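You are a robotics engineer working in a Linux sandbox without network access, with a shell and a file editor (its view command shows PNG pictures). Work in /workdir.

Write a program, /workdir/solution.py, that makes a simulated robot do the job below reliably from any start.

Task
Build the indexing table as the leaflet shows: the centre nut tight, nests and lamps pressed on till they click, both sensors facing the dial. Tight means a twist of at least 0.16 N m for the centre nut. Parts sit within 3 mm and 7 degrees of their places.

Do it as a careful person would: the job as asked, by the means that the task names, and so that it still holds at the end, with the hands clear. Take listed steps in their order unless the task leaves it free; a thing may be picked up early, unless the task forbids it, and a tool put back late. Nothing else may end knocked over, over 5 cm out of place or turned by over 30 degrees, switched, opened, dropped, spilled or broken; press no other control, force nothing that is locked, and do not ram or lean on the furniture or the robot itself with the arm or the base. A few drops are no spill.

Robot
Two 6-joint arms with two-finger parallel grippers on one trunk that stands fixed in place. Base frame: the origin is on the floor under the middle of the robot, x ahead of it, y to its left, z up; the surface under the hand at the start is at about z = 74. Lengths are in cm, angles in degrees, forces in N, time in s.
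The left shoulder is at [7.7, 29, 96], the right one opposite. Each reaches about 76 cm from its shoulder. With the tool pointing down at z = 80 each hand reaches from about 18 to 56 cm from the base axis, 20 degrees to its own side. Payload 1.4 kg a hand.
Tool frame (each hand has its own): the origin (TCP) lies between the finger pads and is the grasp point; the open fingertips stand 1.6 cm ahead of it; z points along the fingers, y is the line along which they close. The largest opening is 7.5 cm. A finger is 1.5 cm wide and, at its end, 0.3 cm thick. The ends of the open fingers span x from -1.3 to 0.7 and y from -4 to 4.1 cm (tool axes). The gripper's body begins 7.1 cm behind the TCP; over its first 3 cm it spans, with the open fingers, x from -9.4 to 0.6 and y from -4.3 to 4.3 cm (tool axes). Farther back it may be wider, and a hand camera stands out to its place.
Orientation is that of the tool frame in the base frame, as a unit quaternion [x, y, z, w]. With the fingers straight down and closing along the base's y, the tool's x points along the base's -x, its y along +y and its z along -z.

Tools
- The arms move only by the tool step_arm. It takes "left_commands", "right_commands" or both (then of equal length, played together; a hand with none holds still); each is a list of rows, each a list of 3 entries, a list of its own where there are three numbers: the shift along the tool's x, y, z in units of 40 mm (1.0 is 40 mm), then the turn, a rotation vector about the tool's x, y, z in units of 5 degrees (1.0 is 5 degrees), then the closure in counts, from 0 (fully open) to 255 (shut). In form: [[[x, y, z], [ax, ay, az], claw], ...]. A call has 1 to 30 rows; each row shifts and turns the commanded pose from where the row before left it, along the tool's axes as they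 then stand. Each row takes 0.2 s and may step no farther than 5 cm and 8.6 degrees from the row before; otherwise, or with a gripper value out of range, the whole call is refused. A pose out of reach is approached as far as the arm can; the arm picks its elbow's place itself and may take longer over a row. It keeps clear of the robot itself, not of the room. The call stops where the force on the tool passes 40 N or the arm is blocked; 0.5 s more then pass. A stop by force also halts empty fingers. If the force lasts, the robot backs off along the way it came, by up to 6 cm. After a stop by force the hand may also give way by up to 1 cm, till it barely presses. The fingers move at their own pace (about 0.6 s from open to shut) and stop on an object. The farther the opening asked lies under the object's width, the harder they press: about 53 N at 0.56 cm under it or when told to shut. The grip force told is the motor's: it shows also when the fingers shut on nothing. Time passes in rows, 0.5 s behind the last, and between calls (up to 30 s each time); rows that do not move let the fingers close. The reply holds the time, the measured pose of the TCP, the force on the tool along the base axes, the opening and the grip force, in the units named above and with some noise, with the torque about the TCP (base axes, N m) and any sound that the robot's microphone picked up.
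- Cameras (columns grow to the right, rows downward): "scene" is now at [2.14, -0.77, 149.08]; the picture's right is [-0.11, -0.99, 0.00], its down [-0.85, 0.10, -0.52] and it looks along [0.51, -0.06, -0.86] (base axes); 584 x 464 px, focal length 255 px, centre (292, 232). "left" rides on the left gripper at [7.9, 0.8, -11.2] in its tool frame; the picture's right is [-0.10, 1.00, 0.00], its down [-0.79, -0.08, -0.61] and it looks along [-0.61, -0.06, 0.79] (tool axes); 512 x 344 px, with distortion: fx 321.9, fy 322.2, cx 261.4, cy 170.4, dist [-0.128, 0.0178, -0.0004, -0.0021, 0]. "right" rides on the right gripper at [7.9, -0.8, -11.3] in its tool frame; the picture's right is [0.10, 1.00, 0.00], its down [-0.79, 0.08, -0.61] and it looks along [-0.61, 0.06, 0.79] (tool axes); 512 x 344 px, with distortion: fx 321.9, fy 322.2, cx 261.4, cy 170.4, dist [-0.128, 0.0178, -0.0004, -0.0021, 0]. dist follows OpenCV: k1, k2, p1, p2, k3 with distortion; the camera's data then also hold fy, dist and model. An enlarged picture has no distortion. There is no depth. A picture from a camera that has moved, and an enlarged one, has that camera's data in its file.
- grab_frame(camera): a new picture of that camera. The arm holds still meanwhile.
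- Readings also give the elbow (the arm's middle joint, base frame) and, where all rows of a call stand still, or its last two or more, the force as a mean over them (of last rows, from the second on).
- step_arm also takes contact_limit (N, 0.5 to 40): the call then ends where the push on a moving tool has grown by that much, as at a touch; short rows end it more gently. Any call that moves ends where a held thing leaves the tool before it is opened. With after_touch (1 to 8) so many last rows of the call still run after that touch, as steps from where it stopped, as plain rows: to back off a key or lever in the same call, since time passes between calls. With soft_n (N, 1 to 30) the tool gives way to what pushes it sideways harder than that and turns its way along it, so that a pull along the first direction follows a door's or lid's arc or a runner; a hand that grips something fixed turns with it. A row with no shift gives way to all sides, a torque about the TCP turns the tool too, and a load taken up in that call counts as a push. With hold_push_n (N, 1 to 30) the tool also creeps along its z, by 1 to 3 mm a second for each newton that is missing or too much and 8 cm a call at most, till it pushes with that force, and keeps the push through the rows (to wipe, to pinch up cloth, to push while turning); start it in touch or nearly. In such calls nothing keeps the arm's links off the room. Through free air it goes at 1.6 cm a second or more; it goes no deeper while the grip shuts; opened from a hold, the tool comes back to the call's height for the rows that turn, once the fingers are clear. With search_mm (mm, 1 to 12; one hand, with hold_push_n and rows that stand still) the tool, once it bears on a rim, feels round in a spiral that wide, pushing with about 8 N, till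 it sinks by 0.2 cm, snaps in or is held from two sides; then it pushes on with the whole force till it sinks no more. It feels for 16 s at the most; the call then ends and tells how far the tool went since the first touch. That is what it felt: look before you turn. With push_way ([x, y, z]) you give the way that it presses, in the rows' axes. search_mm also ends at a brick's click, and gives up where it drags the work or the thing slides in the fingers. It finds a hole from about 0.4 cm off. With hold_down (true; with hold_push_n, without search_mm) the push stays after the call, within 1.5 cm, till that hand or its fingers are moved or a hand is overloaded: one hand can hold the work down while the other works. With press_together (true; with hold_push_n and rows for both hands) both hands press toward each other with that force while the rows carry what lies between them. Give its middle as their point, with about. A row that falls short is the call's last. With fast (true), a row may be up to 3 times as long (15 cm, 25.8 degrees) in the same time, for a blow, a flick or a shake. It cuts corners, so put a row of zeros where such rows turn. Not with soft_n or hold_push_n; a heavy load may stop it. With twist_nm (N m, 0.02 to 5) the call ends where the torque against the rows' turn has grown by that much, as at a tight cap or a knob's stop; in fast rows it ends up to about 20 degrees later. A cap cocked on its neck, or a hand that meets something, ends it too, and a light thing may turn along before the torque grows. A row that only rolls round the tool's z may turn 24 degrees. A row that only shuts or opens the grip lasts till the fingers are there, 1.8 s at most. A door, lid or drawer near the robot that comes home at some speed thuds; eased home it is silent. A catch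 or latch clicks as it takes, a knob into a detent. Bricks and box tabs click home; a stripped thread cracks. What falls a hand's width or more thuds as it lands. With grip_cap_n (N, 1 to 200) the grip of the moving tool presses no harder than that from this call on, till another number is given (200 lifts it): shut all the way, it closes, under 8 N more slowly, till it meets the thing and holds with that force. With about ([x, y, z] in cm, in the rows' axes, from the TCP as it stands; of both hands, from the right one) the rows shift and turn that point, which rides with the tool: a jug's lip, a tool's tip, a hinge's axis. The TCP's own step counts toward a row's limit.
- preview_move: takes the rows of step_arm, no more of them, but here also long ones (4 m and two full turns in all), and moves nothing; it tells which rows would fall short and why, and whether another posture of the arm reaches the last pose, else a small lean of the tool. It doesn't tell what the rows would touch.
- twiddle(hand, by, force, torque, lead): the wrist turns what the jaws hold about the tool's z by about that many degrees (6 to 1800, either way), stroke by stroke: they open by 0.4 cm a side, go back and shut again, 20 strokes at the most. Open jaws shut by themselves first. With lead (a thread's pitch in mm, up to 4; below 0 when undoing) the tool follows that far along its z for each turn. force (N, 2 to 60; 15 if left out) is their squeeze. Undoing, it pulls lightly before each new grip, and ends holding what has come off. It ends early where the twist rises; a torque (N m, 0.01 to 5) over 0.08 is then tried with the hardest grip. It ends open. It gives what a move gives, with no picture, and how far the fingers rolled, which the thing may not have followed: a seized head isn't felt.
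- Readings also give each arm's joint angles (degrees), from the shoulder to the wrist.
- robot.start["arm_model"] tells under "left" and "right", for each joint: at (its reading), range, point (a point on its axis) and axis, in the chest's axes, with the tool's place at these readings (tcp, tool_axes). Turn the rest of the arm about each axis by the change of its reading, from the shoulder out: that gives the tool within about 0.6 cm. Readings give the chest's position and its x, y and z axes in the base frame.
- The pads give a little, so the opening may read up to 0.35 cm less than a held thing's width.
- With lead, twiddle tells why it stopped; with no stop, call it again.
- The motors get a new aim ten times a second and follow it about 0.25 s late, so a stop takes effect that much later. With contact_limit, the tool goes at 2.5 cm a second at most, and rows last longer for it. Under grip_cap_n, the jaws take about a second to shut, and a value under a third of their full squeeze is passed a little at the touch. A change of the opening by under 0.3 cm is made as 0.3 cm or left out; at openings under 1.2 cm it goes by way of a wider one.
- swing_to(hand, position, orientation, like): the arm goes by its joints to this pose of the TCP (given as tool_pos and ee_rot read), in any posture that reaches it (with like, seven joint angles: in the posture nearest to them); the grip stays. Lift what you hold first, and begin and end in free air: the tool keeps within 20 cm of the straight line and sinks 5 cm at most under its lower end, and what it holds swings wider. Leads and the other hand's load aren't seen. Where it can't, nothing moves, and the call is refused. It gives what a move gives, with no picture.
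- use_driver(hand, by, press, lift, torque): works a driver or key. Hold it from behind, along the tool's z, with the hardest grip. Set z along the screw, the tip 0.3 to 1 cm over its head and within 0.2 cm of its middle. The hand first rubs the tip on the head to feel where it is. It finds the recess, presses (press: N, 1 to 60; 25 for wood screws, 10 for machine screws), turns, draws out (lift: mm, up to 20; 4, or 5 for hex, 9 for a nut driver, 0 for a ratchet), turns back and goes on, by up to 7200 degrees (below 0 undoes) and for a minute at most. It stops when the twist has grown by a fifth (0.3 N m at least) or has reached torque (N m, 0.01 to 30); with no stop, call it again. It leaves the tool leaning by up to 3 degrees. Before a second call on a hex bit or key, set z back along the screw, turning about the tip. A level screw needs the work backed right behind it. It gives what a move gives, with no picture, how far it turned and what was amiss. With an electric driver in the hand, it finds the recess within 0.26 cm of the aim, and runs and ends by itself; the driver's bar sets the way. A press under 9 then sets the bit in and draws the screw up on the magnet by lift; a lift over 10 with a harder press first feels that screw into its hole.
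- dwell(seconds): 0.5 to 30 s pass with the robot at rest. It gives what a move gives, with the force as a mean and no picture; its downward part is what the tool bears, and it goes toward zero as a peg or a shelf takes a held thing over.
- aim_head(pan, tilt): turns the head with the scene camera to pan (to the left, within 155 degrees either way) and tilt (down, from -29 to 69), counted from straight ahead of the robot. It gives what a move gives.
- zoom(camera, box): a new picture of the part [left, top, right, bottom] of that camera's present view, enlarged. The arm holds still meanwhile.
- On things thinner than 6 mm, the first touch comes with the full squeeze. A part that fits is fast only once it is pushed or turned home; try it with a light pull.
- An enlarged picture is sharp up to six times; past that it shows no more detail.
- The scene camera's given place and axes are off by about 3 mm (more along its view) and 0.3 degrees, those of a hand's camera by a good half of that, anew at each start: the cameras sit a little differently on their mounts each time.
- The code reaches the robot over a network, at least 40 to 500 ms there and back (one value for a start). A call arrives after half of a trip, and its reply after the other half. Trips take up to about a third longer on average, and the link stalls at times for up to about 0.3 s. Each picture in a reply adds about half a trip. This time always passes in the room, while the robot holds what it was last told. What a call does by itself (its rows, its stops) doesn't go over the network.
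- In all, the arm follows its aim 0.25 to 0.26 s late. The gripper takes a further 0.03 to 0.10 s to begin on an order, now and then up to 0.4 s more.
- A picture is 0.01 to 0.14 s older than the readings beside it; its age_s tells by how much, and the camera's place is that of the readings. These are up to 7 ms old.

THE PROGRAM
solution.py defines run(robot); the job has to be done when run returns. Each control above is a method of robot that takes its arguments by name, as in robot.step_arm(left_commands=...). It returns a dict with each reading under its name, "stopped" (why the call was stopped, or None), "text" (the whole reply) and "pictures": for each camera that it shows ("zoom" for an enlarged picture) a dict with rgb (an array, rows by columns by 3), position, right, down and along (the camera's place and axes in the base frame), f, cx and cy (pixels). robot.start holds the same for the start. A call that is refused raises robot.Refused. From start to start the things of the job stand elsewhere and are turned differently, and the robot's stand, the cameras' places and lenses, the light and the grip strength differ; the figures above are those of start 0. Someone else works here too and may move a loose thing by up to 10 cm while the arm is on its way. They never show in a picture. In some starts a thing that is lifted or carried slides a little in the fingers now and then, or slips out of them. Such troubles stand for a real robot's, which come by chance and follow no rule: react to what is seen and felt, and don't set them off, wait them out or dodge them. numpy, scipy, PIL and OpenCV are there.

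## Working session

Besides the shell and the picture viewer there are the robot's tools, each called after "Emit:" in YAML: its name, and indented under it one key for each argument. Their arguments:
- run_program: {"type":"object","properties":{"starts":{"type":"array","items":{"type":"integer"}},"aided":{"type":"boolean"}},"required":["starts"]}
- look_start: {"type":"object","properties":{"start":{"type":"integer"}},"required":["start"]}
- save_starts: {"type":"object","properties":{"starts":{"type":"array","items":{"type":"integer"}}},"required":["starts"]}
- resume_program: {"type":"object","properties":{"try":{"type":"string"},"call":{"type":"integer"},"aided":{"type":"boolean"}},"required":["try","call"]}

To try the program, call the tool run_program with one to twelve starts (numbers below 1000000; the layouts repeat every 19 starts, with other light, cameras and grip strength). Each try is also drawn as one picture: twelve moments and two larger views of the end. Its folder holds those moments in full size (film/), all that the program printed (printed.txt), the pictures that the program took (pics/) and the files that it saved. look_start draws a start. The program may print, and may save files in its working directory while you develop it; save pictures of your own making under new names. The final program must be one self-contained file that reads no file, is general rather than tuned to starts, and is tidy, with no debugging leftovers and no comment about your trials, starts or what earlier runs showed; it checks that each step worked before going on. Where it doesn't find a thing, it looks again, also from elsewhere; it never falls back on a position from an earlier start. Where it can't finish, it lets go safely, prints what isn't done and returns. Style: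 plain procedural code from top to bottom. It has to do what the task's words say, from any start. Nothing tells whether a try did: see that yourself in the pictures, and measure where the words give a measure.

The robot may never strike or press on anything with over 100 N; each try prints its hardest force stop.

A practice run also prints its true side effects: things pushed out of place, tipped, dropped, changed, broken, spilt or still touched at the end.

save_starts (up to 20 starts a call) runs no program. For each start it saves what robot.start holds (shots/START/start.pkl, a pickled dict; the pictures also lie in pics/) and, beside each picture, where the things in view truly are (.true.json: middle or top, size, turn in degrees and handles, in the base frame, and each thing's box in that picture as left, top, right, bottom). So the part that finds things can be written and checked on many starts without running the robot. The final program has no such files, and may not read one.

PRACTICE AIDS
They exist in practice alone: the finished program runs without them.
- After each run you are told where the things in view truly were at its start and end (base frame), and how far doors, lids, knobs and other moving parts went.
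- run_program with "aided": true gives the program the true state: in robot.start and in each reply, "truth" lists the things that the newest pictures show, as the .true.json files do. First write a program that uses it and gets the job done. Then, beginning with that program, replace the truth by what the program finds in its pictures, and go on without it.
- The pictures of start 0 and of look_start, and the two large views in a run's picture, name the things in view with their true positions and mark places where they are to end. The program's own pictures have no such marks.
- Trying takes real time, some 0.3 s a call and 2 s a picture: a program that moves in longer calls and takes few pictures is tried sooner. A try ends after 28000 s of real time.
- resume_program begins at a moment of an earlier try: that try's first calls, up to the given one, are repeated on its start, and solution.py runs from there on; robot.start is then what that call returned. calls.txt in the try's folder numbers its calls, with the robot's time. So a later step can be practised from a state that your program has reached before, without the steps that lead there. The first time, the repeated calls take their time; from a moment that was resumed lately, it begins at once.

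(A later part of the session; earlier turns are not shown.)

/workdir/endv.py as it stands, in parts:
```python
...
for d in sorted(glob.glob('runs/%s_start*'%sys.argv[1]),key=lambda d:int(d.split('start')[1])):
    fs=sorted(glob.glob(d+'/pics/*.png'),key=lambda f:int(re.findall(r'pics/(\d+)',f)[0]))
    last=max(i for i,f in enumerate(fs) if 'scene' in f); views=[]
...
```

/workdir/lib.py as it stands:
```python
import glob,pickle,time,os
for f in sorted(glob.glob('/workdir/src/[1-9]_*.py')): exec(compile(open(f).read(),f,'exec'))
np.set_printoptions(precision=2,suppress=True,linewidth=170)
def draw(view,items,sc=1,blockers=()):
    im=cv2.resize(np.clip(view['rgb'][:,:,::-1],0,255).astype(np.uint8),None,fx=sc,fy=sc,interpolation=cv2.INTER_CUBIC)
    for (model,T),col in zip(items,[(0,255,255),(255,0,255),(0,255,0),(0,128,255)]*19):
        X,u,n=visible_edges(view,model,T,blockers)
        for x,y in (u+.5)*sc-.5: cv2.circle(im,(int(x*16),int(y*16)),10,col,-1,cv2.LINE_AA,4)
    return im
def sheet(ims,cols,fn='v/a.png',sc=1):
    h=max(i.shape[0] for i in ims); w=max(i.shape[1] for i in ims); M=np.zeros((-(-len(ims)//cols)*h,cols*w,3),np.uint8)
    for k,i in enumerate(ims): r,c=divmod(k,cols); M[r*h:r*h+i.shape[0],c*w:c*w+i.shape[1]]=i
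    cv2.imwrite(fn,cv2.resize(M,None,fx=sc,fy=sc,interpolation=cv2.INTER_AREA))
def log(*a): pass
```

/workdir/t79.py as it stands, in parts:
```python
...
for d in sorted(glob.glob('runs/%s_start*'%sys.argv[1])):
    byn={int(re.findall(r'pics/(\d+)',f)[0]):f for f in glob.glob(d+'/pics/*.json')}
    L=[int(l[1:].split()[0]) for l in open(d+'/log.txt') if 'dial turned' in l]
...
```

```bash
cd /workdir && ls runs/050_start297/ | head -20; for d in runs/04[6-9]_start* runs/050_start*; do awk '/checkpoint green_lamp/{f=1} /FIRST END|checkpoint end/{f=0} f' $d/log.txt 2>/dev/null | grep -E "step_arm" | grep -vE "snap" | grep -E "block|reach|force|stop" | cut -c1-220 | sed "s|^|$(basename $d) |"; done | head -30; echo; for d in runs/049_start* runs/050_start*; do awk '/checkpoint green_lamp/{f=1} /FIRST END|checkpoint end/{f=0} f' $d/log.txt | grep snap | cut -c1-150 | sed "s|^|$(basename $d) |"; done | head -50
```

```text
calls.txt
ck_blue_workpiece.pkl
ck_centre_nut.pkl
ck_crank.pkl
ck_dial.pkl
ck_end.pkl
ck_far_post.pkl
ck_far_sensor.pkl
ck_green_lamp.pkl
ck_green_workpiece.pkl
ck_left_post.pkl
ck_left_sensor.pkl
ck_nest_for_blue.pkl
ck_nest_for_green.pkl
ck_nest_for_red.pkl
ck_nest_for_yellow.pkl
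ck_red_lamp.pkl
ck_red_workpiece.pkl
ck_short_bush.pkl
ck_star_wheel.pkl
047_start267 [1118 1624]    step_arm r 7  F [0.9, -0.3, 3.8] gap 3.25 57.2 stopped in row 7 (right hand): the arm was blocked; the commanded pose is now the measured one 
047_start267 [1120 1632]    step_arm r 30  F [-1.2, -1.4, 3.1] gap 3.25 57.3 stopped in row 30 (right hand): the arm was blocked; the commanded pose is now the measured one 
047_start267 [1122 1640]    step_arm r 30  F [-1.3, -2.5, 2.9] gap 3.25 56.7 stopped in row 30 (right hand): the arm was blocked; the commanded pose is now the measured one 
047_start267 [1124 1648]    step_arm r 30  F [-1.6, -2.0, 2.8] gap 3.25 57.3 stopped in row 30 (right hand): the arm was blocked; the commanded pose is now the measured one 
047_start269 [989 1423]    step_arm r 6  F [0.5, -0.1, 4.9] gap 3.25 58.5 stopped in row 6 (right hand): the arm was blocked; the commanded pose is now the measured one 
047_start269 [991 1431]    step_arm r 30  F [0.0, 0.4, 4.2] gap 3.25 58.9 stopped in row 30 (right hand): the arm was blocked; the commanded pose is now the measured one 
048_start279 [1058 1547]    step_arm l 6  F [-5.0, 2.8, 0.9] gap 3.27 52.7 stopped in row 6 (left hand): the arm was blocked; the commanded pose is now the measured one 

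049_start282 [1146 1854]    step_arm r 19  F [1.2, -0.2, 4.5] gap 3.26 49.9 stopped in row 19 (right hand): the arm was blocked; the commanded pose is now the meas
049_start282 [1178 1900]    step_arm r 17  F [1.8, 0.6, 16.4] gap 3.26 50.2  {'heard': 'snap'}
049_start286 [977 1557]    step_arm r 18  F [1.0, 0.6, 14.0] gap 3.25 57.1  {'heard': 'snap'}
049_start286 [1014 1609]    step_arm r 17  F [1.9, 1.3, 15.7] gap 3.28 56.8  {'heard': 'snap'}
049_start287 [1095 1844]    step_arm r 16  F [1.6, 0.2, 15.8] gap 3.26 50.2  {'heard': 'snap'}
049_start287 [1130 1898]    step_arm r 16  F [2.1, 0.3, 16.7] gap 3.28 49.4  {'heard': 'snap'}
049_start288 [910 1320]    step_arm r 15  F [0.8, 0.3, 14.9] gap 3.25 57.7  {'heard': 'snap'}
049_start288 [945 1363]    step_arm r 14  F [1.4, 1.0, 14.9] gap 3.24 57.7  {'heard': 'snap'}
049_start289 [1038 1460]    step_arm r 16  F [0.7, 1.2, 14.0] gap 3.24 52.2  {'heard': 'snap'}
049_start289 [1071 1502]    step_arm r 12  F [1.1, -0.6, 15.4] gap 3.24 52.2  {'heard': 'snap'}
049_start290 [963 1695]    step_arm r 13  F [0.3, 0.2, 15.0] gap 3.25 51.4  {'heard': 'snap'}
049_start290 [994 1747]    step_arm r 12  F [0.0, -0.3, 15.2] gap 3.25 50.1  {'heard': 'snap'}
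049_start291 [1056 1960]    step_arm r 12  F [0.2, -0.5, 13.9] gap 3.23 56.2  {'heard': 'snap'}
049_start291 [1092 2019]    step_arm r 11  F [1.0, 0.0, 15.2] gap 3.25 56.1  {'heard': 'snap'}
049_start292 [1050 1571]    step_arm r 14  F [1.4, 1.8, 15.0] gap 3.23 50.5  {'heard': 'snap'}
049_start292 [1124 1670]    step_arm r 13  F [-1.5, -0.6, 13.2] gap 3.28 50.9  {'heard': 'snap'}
049_start293 [932 1282]    step_arm r 13  F [-0.4, 0.5, 15.4] gap 3.28 56.5  {'heard': 'snap'}
049_start293 [978 1346]    step_arm r 15  F [0.0, 0.3, 16.9] gap 3.28 56.3  {'heard': 'snap'}
049_start294 [1170 1765]    step_arm r 13  F [-0.8, 0.3, 12.5] gap 3.25 54.1  {'heard': 'snap'}
049_start294 [1203 1813]    step_arm r 12  F [2.2, 1.4, 13.4] gap 3.25 53.6  {'heard': 'snap'}
049_start295 [1083 1589]    step_arm r 13  F [2.9, 0.8, 14.3] gap 3.24 53.0  {'heard': 'snap'}
049_start295 [1115 1632]    step_arm r 13  F [1.0, 0.9, 15.2] gap 3.27 52.9  {'heard': 'snap'}
049_start296 [953 1679]    step_arm r 13  F [-0.8, -0.3, 17.2] gap 3.25 57.0  {'heard': 'snap'}
049_start296 [992 1748]    step_arm r 13  F [1.7, -0.1, 16.3] gap 3.25 56.8  {'heard': 'snap'}
050_start297 [985 1378]    step_arm r 13  F [3.4, 3.0, 14.4] gap 3.24 53.2  {'heard': 'snap'}
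050_start297 [1021 1419]    step_arm r 15  F [-0.9, 0.3, 12.9] gap 3.28 53.1  {'heard': 'snap'}
050_start298 [1014 1662]    step_arm r 18  F [-1.5, -0.6, 3.1] gap 3.27 53.5 stopped in row 18 (right hand): the arm was blocked; the commanded pose is now the mea
050_start298 [1050 1716]    step_arm r 16  F [0.8, 0.5, 17.0] gap 3.27 53.2  {'heard': 'snap'}
050_start299 [990 1594]    step_arm r 17  F [-0.8, -1.4, 15.1] gap 3.28 59.8  {'heard': 'snap'}
050_start299 [1026 1646]    step_arm r 15  F [-2.4, -1.6, 14.6] gap 3.28 59.5  {'heard': 'snap'}
050_start300 [1146 1711]    step_arm r 17  F [-0.8, 0.3, 13.5] gap 3.26 53.3  {'heard': 'snap'}
050_start300 [1202 1779]    step_arm r 12  F [0.2, 0.9, 16.6] gap 3.24 52.9  {'heard': 'snap'}
050_start301 [1070 1744]    step_arm r 19  F [0.1, -0.1, 2.9] gap 3.25 49.9 stopped in row 19 (right hand): the arm was blocked; the commanded pose is now the meas
050_start301 [1106 1796]    step_arm r 19  F [-0.8, -0.8, 2.6] gap 3.25 50.4 stopped in row 19 (right hand): the arm was blocked; the commanded pose is now the mea
050_start302 [983 1392]    step_arm r 6  F [0.5, 0.1, 19.8] gap 3.25 59.7  {'heard': 'snap'}
050_start302 [1018 1435]    step_arm r 13  F [-0.3, 0.1, 14.6] gap 3.25 59.7  {'heard': 'snap'}
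050_start303 [928 1408]    step_arm r 16  F [0.8, 1.2, 15.6] gap 3.26 58.9  {'heard': 'snap'}
050_start303 [981 1472]    step_arm r 16  F [-2.8, -2.3, 14.4] gap 3.24 58.8  {'heard': 'snap'}
050_start304 [1005 1749]    step_arm r 16  F [0.6, 0.9, 15.2] gap 3.26 53.0  {'heard': 'snap'}
050_start304 [1039 1804]    step_arm r 16  F [-0.4, -1.7, 14.8] gap 3.26 53.2  {'heard': 'snap'}
050_start305 [1069 1530]    step_arm r 18  F [1.0, 0.2, 13.9] gap 3.24 57.0  {'heard': 'snap'}
050_start305 [1101 1572]    step_arm r 17  F [2.7, 1.0, 15.7] gap 3.28 56.9  {'heard': 'snap'}
050_start306 [1187 1685]    step_arm r 16  F [2.3, 0.7, 14.9] gap 3.25 49.0  {'heard': 'snap'}
050_start306 [1223 1730]    step_arm r 17  F [-0.2, -0.7, 14.2] gap 3.28 49.7  {'heard': 'snap'}
050_start307 [951 1679]    step_arm r 15  F [0.3, 0.6, 15.2] gap 3.26 58.0  {'heard': 'snap'}
050_start307 [984 1730]    step_arm r 14  F [-2.0, -1.0, 14.0] gap 3.26 57.7  {'heard': 'snap'}
050_start314 [1010 1496]    step_arm r 6  F [0.6, -0.5, 17.4] gap 3.24 52.8  {'heard': 'snap'}
050_start314 [1041 1537]    step_arm r 13  F [0.5, 0.4, 13.8] gap 3.27 52.9  {'heard': 'snap'}
```

```bash
cd /workdir; echo; grep -E "^\[(111[0-9]|112[0-9]|113[0-5]) " runs/047_start267/log.txt | cut -c1-230; grep checkpoint runs/047_start267/log.txt | tail -3; grep -n "STIFFNESS\b.*=\|^FRICTION\|^BACKLASH\|^FIRM_GRIP\|LIGHT_GRIP.*=" solution.py; tail -12 devhooks.py; cat xf.py | head -20
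```

```text
[1112 1610]    fit 865 green lamp share 0.73 n 126 [-0.01  0.1  -0.01 -0.03  0.    0.  ]
[1112 1610]    fit 866 green lamp share 0.76 n 126 [-0.04  0.11  0.   -0.12  0.18 -0.  ]
[1112 1610]   hold 0.73 126 [-0.01  0.1  -0.01 -0.03  0.    0.  ] 0.83 
[1113 1610]    fit 867 model share 0.87 n 672 [ 0.06  0.05 -0.25  0.02  0.17 -0.01]
[1115 1615]   hover 0 [ 0.23  0.01  1.68  0.1  -0.51  0.03]
[1116 1618]   sink 0.1 [ 0.25  0.04  0.59  0.2  -0.69  0.07]
[1117 1622]   press 18 False [-0.4, 0.6, 15.9]
[1118 1624]    step_arm r 7  F [0.9, -0.3, 3.8] gap 3.25 57.2 stopped in row 7 (right hand): the arm was blocked; the commanded pose is now the measured one 
[1119 1625]   press 23 False [-2.0, 0.0, -0.2]
[1120 1632]    step_arm r 30  F [-1.2, -1.4, 3.1] gap 3.25 57.3 stopped in row 30 (right hand): the arm was blocked; the commanded pose is now the measured one 
[1121 1633]   press 28 False [3.8, 2.4, 0.9]
[1122 1640]    step_arm r 30  F [-1.3, -2.5, 2.9] gap 3.25 56.7 stopped in row 30 (right hand): the arm was blocked; the commanded pose is now the measured one 
[1123 1641]   press 33 False [3.8, 2.0, 0.5]
[1124 1648]    step_arm r 30  F [-1.6, -2.0, 2.8] gap 3.25 57.3 stopped in row 30 (right hand): the arm was blocked; the commanded pose is now the measured one 
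[1125 1649]   press 38 False [2.7, 2.7, 0.1]
[1126 1650]   click False right
[1128 1654]   pull 2.334
[1131 1659]    fit 868 green lamp share 0.89 n 127 [-0.01  0.01  0.   -0.05  0.19 -0.  ]
[1131 1659]    fit 869 green lamp share 0.80 n 127 [-0.02  0.01  0.01 -0.11  0.69 -0.  ]
[1131 1659]   hold 0.89 127 [-0.01  0.01  0.   -0.05  0.19 -0.  ] 0.99 
[1132 1659]    fit 870 model share 0.87 n 687 [-0.01  0.05 -0.31  0.    0.17  0.03]
[1134 1664]   hover 1 [-0.12 -0.06  1.26  0.05  0.11 -0.05]
[1135 1666]   sink 0.1 [ 0.01 -0.    0.54  0.19 -0.1   0.01]
[1091 1576] checkpoint green_lamp call 1091
[1142 1675] checkpoint red_lamp call 1142
[1195 1734] checkpoint end call 1195
794:STIFFNESS = np.radians([80, 80, 80, 10, 10, 10])            # N m for each degree that a joint is off its aim
795:FRICTION = np.array([0.18, 0.7, 0.4, 0.33, 0.27, 0.25])    # how far a moving joint trails its aim
796:BACKLASH = np.array([0.14, 0, 0, 0, 0.05, 0.05])
799:LIGHT_GRIP, FIRM_GRIP = 25, 200
    return _next_plan(job,step)
def go(job):
    try:
        work(job)
        if next_step(job): log('FAILED',next_step(job).name)
        checkpoint(job,'end')
        clear_hands(job)
        for arm in job.arms.values(): park(job,arm)
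        shot(job,'end',at=apply(job.base,(1.5,-2,3)),mag=4)
    except Exception: log('CRASH',traceback.format_exc())
    log('END',len(done_steps(job)),'real',time.time()-_T0)


def run(robot):
    robot=_Robot(robot); VERBOSE[0]=False; KEEP[0]=True
    go(restore(robot,BLOB) if 'BLOB' in globals() else new_job(robot))
```

```bash
cd /workdir && for d in runs/04*_start* runs/050_start*; do n=$(grep -E "arm was blocked" $d/log.txt 2>/dev/null | grep "gap 3\.[23]" | wc -l); [ "$n" -gt 0 ] && echo -n "$(basename $d)(L$(( ${d##*start} % 19 ))):$n  "; done; echo; grep -h "arm was blocked" runs/04*_start*/log.txt runs/050_start*/log.txt | grep -v "gap 3\.[23]" | cut -c1-130 | head; grep -l hold_push *.py | head -20
```

```text
044_start241(L13):1  044_start244(L16):1  044_start247(L0):1  047_start267(L1):5  047_start269(L3):2  048_start277(L11):1  048_start279(L13):3  048_start281(L15):1  049_start282(L16):1  050_start298(L13):1  050_start301(L16):2  
[576 940]    step_arm l 5  F [-2.5, 2.2, 1.1] gap 3.68 59.5 stopped in row 5 (left hand): the arm was blocked; the commanded pose 
[828 1280]    step_arm r 7  F [1.1, -0.1, 3.7] gap 3.68 49.7 stopped in row 7 (right hand): the arm was blocked; the commanded pos
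[531 771]    step_arm r 7  F [0.5, 0.4, 2.5] gap 3.69 58.0 stopped in row 7 (right hand): the arm was blocked; the commanded pose 
[533 779]    step_arm r 30  F [-1.2, -0.8, 3.1] gap 3.69 57.7 stopped in row 30 (right hand): the arm was blocked; the commanded p
[588 856]    step_arm l 7  F [0.5, 1.0, 4.3] gap 3.69 49.9 stopped in row 7 (left hand): the arm was blocked; the commanded pose i
[625 912]    step_arm r 19  F [-0.6, -1.4, 1.0] gap 3.65 50.1 stopped in row 19 (right hand): the arm was blocked; the commanded p
[544 807]    step_arm r 6  F [0.4, -0.7, 3.7] gap 3.67 60.2 stopped in row 6 (right hand): the arm was blocked; the commanded pose
[618 910]    step_arm r 7  F [0.2, -1.3, 3.0] gap 3.65 57.2 stopped in row 7 (right hand): the arm was blocked; the commanded pose
[620 917]    step_arm r 30  F [0.1, -0.3, 4.8] gap 3.65 57.2 stopped in row 30 (right hand): the arm was blocked; the commanded po
[630 966]    step_arm r 7  F [-1.0, -1.3, 4.5] gap 3.67 49.8 stopped in row 7 (right hand): the arm was blocked; the commanded pos
x11.py
x3.py
```

```bash
cd /workdir && cat > lampv.py <<'EOF'
# enlarged end views of the lamp stack from the last head zoom tiles
from lib import *
import glob,re,json,sys
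ims=[]
for s in sys.argv[2:]:
    d='runs/%s_start%s'%(sys.argv[1],s)
    fs=sorted(glob.glob(d+'/pics/*.png'),key=lambda f:int(re.findall(r'pics/(\d+)',f)[0]))
    last=max(i for i,f in enumerate(fs) if 'scene' in f)
    f=[f for f in fs[:last] if cv2.imread(f).shape[1]==512][-1]
    im=cv2.imread(f); cv2.putText(im,s,(4,18),0,.7,(0,255,255),2); ims.append(im)
cv2.imwrite('v/b.png',np.vstack([np.hstack(ims[i:i+2]) for i in range(0,len(ims),2)]))
EOF
python3 lampv.py 052 326 339 321 328
```

```text
(no output)
```

View /workdir/v/b.png

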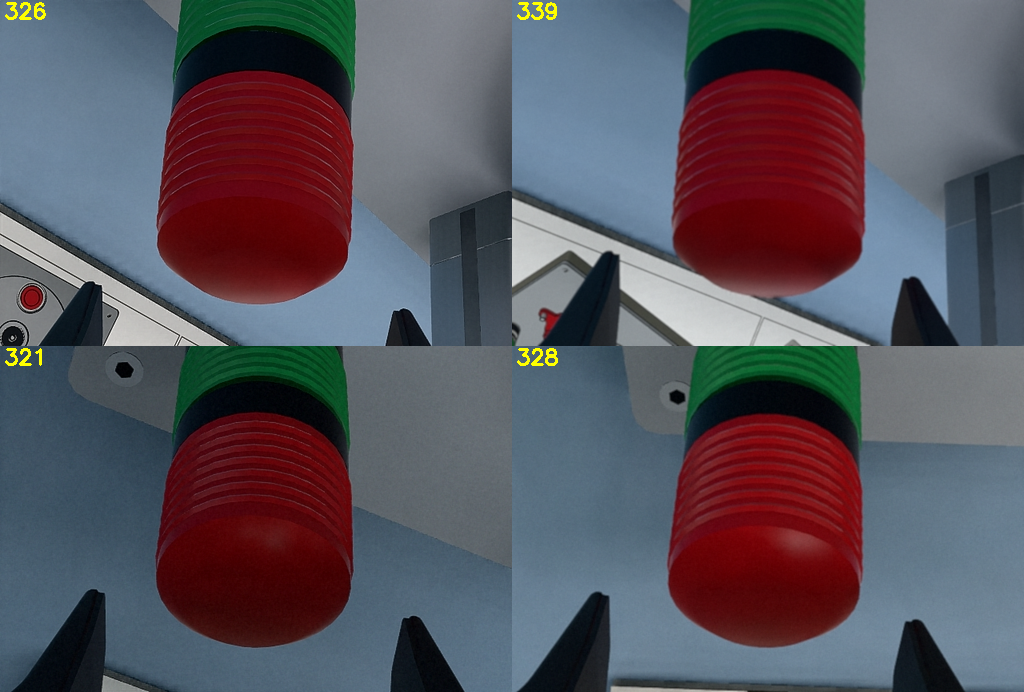

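```bash
cd /workdir && cmp solution.py solution_052.py && printf 'def run(robot):\n    print(robot.start.get("heard"), "|", robot.start["stopped"], "|", robot.start["right_wrist_force"])\n' > solution.py && cat solution.py
```

```text
def run(robot):
    print(robot.start.get("heard"), "|", robot.start["stopped"], "|", robot.start["right_wrist_force"])
```

Emit:
resume_program:
  try: "052_start339"
  call: 1174

```text
start 339: the program ran to its end; ended at 1751 s after 0 calls; force stops 0; side effects: index red lamp is still touched; picture: runs/053_start339/film.png
truly, at the start (base frame, cm): short bush middle [39.2, -14.2, 74.6], turned 106.0 degrees; tall bush middle [37.7, 12.8, 74.9], turned 161.0 degrees; drive crank middle [59.5, -34.2, 75.4], turned -101.0 degrees; star wheel middle [38.3, 32.3, 75.8], turned 39.0 degrees; dial plate middle [55.3, 36.1, 75.1], turned -94.0 degrees; red workpiece middle [46.3, -21.6, 75.2], turned 128.0 degrees; yellow workpiece middle [40.8, -26.2, 75.2], turned -174.0 degrees; green workpiece middle [50.1, -14.3, 75.2], turned -56.0 degrees; blue workpiece middle [42.5, -48.6, 75.2], turned -170.0 degrees; sensor post middle [40.2, 21.5, 77.6], turned -69.0 degrees; sensor post middle [70.5, 51.4, 77.6], turned -29.0 degrees; light sensor middle [41.9, 43.2, 75.4], turned -10.0 degrees; centre nut middle [55.2, 55.4, 74.8], turned -15.0 degrees; dial nest middle [36.6, -0.8, 74.9], turned -103.0 degrees; dial nest middle [67.8, -17.5, 74.9], turned 52.0 degrees; dial nest middle [70.3, -0.6, 74.9], turned -77.0 degrees
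truly, at the end (base frame, cm): short bush middle [51.0, 0.0, 77.2], turned 105.0 degrees; tall bush middle [51.0, 7.0, 77.5], turned 15.0 degrees; drive crank middle [51.0, -1.0, 79.2], turned -90.0 degrees; star wheel middle [51.0, 7.0, 80.2], turned 90.0 degrees; dial plate middle [51.0, 7.0, 82.1], turned -91.0 degrees; red workpiece middle [45.5, 7.0, 83.9], turned 66.0 degrees; yellow workpiece middle [50.9, 1.6, 83.9], turned 123.0 degrees; green workpiece middle [56.3, 6.9, 83.9], turned -58.0 degrees; blue workpiece middle [51.1, 12.4, 83.9], turned 170.0 degrees; sensor post middle [60.6, 7.0, 80.2], turned 0.0 degrees; light sensor middle [51.0, 16.1, 84.2], turned -2.0 degrees; sensor post middle [51.0, 16.6, 80.2], turned 0.0 degrees; light sensor middle [60.2, 7.0, 84.2], turned -90.0 degrees; centre nut middle [51.0, 7.0, 84.1], turned -25.0 degrees; dial nest middle [51.1, 12.4, 82.6], turned 116.0 degrees; dial nest middle [50.9, 1.6, 82.6], turned 95.0 degrees
snap | None | [0.6, 0.0, 15.5]
```

Emit:
resume_program:
  try: "052_start326"
  call: 1063

```text
start 326: the program ran to its end; ended at 1541 s after 0 calls; force stops 0; side effects: index red lamp is still touched; picture: runs/054_start326/film.png
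truly, at the start (base frame, cm): short bush middle [40.9, -32.7, 74.6], turned 149.0 degrees; tall bush middle [29.1, 49.5, 74.9], turned -147.0 degrees; drive crank middle [33.4, -23.6, 75.4], turned -161.0 degrees; star wheel middle [36.9, 26.3, 75.8], turned 45.0 degrees; dial plate middle [53.5, 30.6, 75.1], turned 173.0 degrees; red workpiece middle [31.1, -4.3, 75.2], turned 71.0 degrees; yellow workpiece middle [63.1, -32.5, 75.2], turned 161.0 degrees; green workpiece middle [66.9, -9.9, 75.2], turned -65.0 degrees; blue workpiece middle [50.0, -38.6, 75.2], turned -145.0 degrees; sensor post middle [48.8, 48.0, 77.6], turned 178.0 degrees; light sensor middle [71.1, 42.9, 75.4], turned -65.0 degrees; sensor post middle [64.9, 30.4, 77.6], turned -82.0 degrees; light sensor middle [35.4, 54.9, 75.4], turned -16.0 degrees; centre nut middle [32.6, 42.6, 74.8], turned -18.0 degrees; dial nest middle [44.1, -22.7, 74.9], turned -54.0 degrees; dial nest middle [73.9, -16.6, 74.9], turned 180.0 degrees
truly, at the end (base frame, cm): tall bush middle [46.0, 7.0, 77.5], turned 12.0 degrees; drive crank middle [46.0, -1.0, 79.2], turned -90.0 degrees; star wheel middle [46.0, 7.0, 80.2], turned 91.0 degrees; dial plate middle [46.0, 7.0, 82.1], turned -179.0 degrees; red workpiece middle [40.5, 6.9, 83.9], turned -5.0 degrees; yellow workpiece middle [46.1, 1.6, 83.9], turned 129.0 degrees; green workpiece middle [51.3, 7.1, 83.9], turned -64.0 degrees; blue workpiece middle [45.9, 12.4, 83.9], turned -176.0 degrees; sensor post middle [55.6, 7.0, 80.2], turned 90.0 degrees; light sensor middle [46.0, 16.1, 84.2], turned 0.0 degrees; sensor post middle [46.0, 16.6, 80.2], turned -180.0 degrees; light sensor middle [55.1, 7.0, 84.2], turned -90.0 degrees; centre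 nut middle [46.0, 7.0, 84.1], turned 12.0 degrees; dial nest middle [51.4, 7.1, 82.6], turned 53.0 degrees; dial nest middle [40.6, 6.9, 82.6], turned -168.0 degrees; dial nest middle [45.9, 12.4, 82.6], turned 32.0 degrees
snap | None | [-2.5, -1.1, 17.3]
```

```bash
cd /workdir && cp solution_052.py solution.py && cmp solution.py runs/052_start339/solution.py && echo restored
```

```text
restored
```

```bash
cd /workdir && cmp solution.py runs/052_start321/solution.py && python3 -m py_compile solution.py && grep -cE "open\(|pickle|log\(" solution.py; cat runs/052_start*/printed.txt | sort | uniq -c
```

```text
0
     12 The indexing table is built.
      1 crank: it isn't where it was
      2 red lamp: it is stuck without a click
      1 star wheel: it isn't where it was
      2 tall bush: it isn't where it was
```

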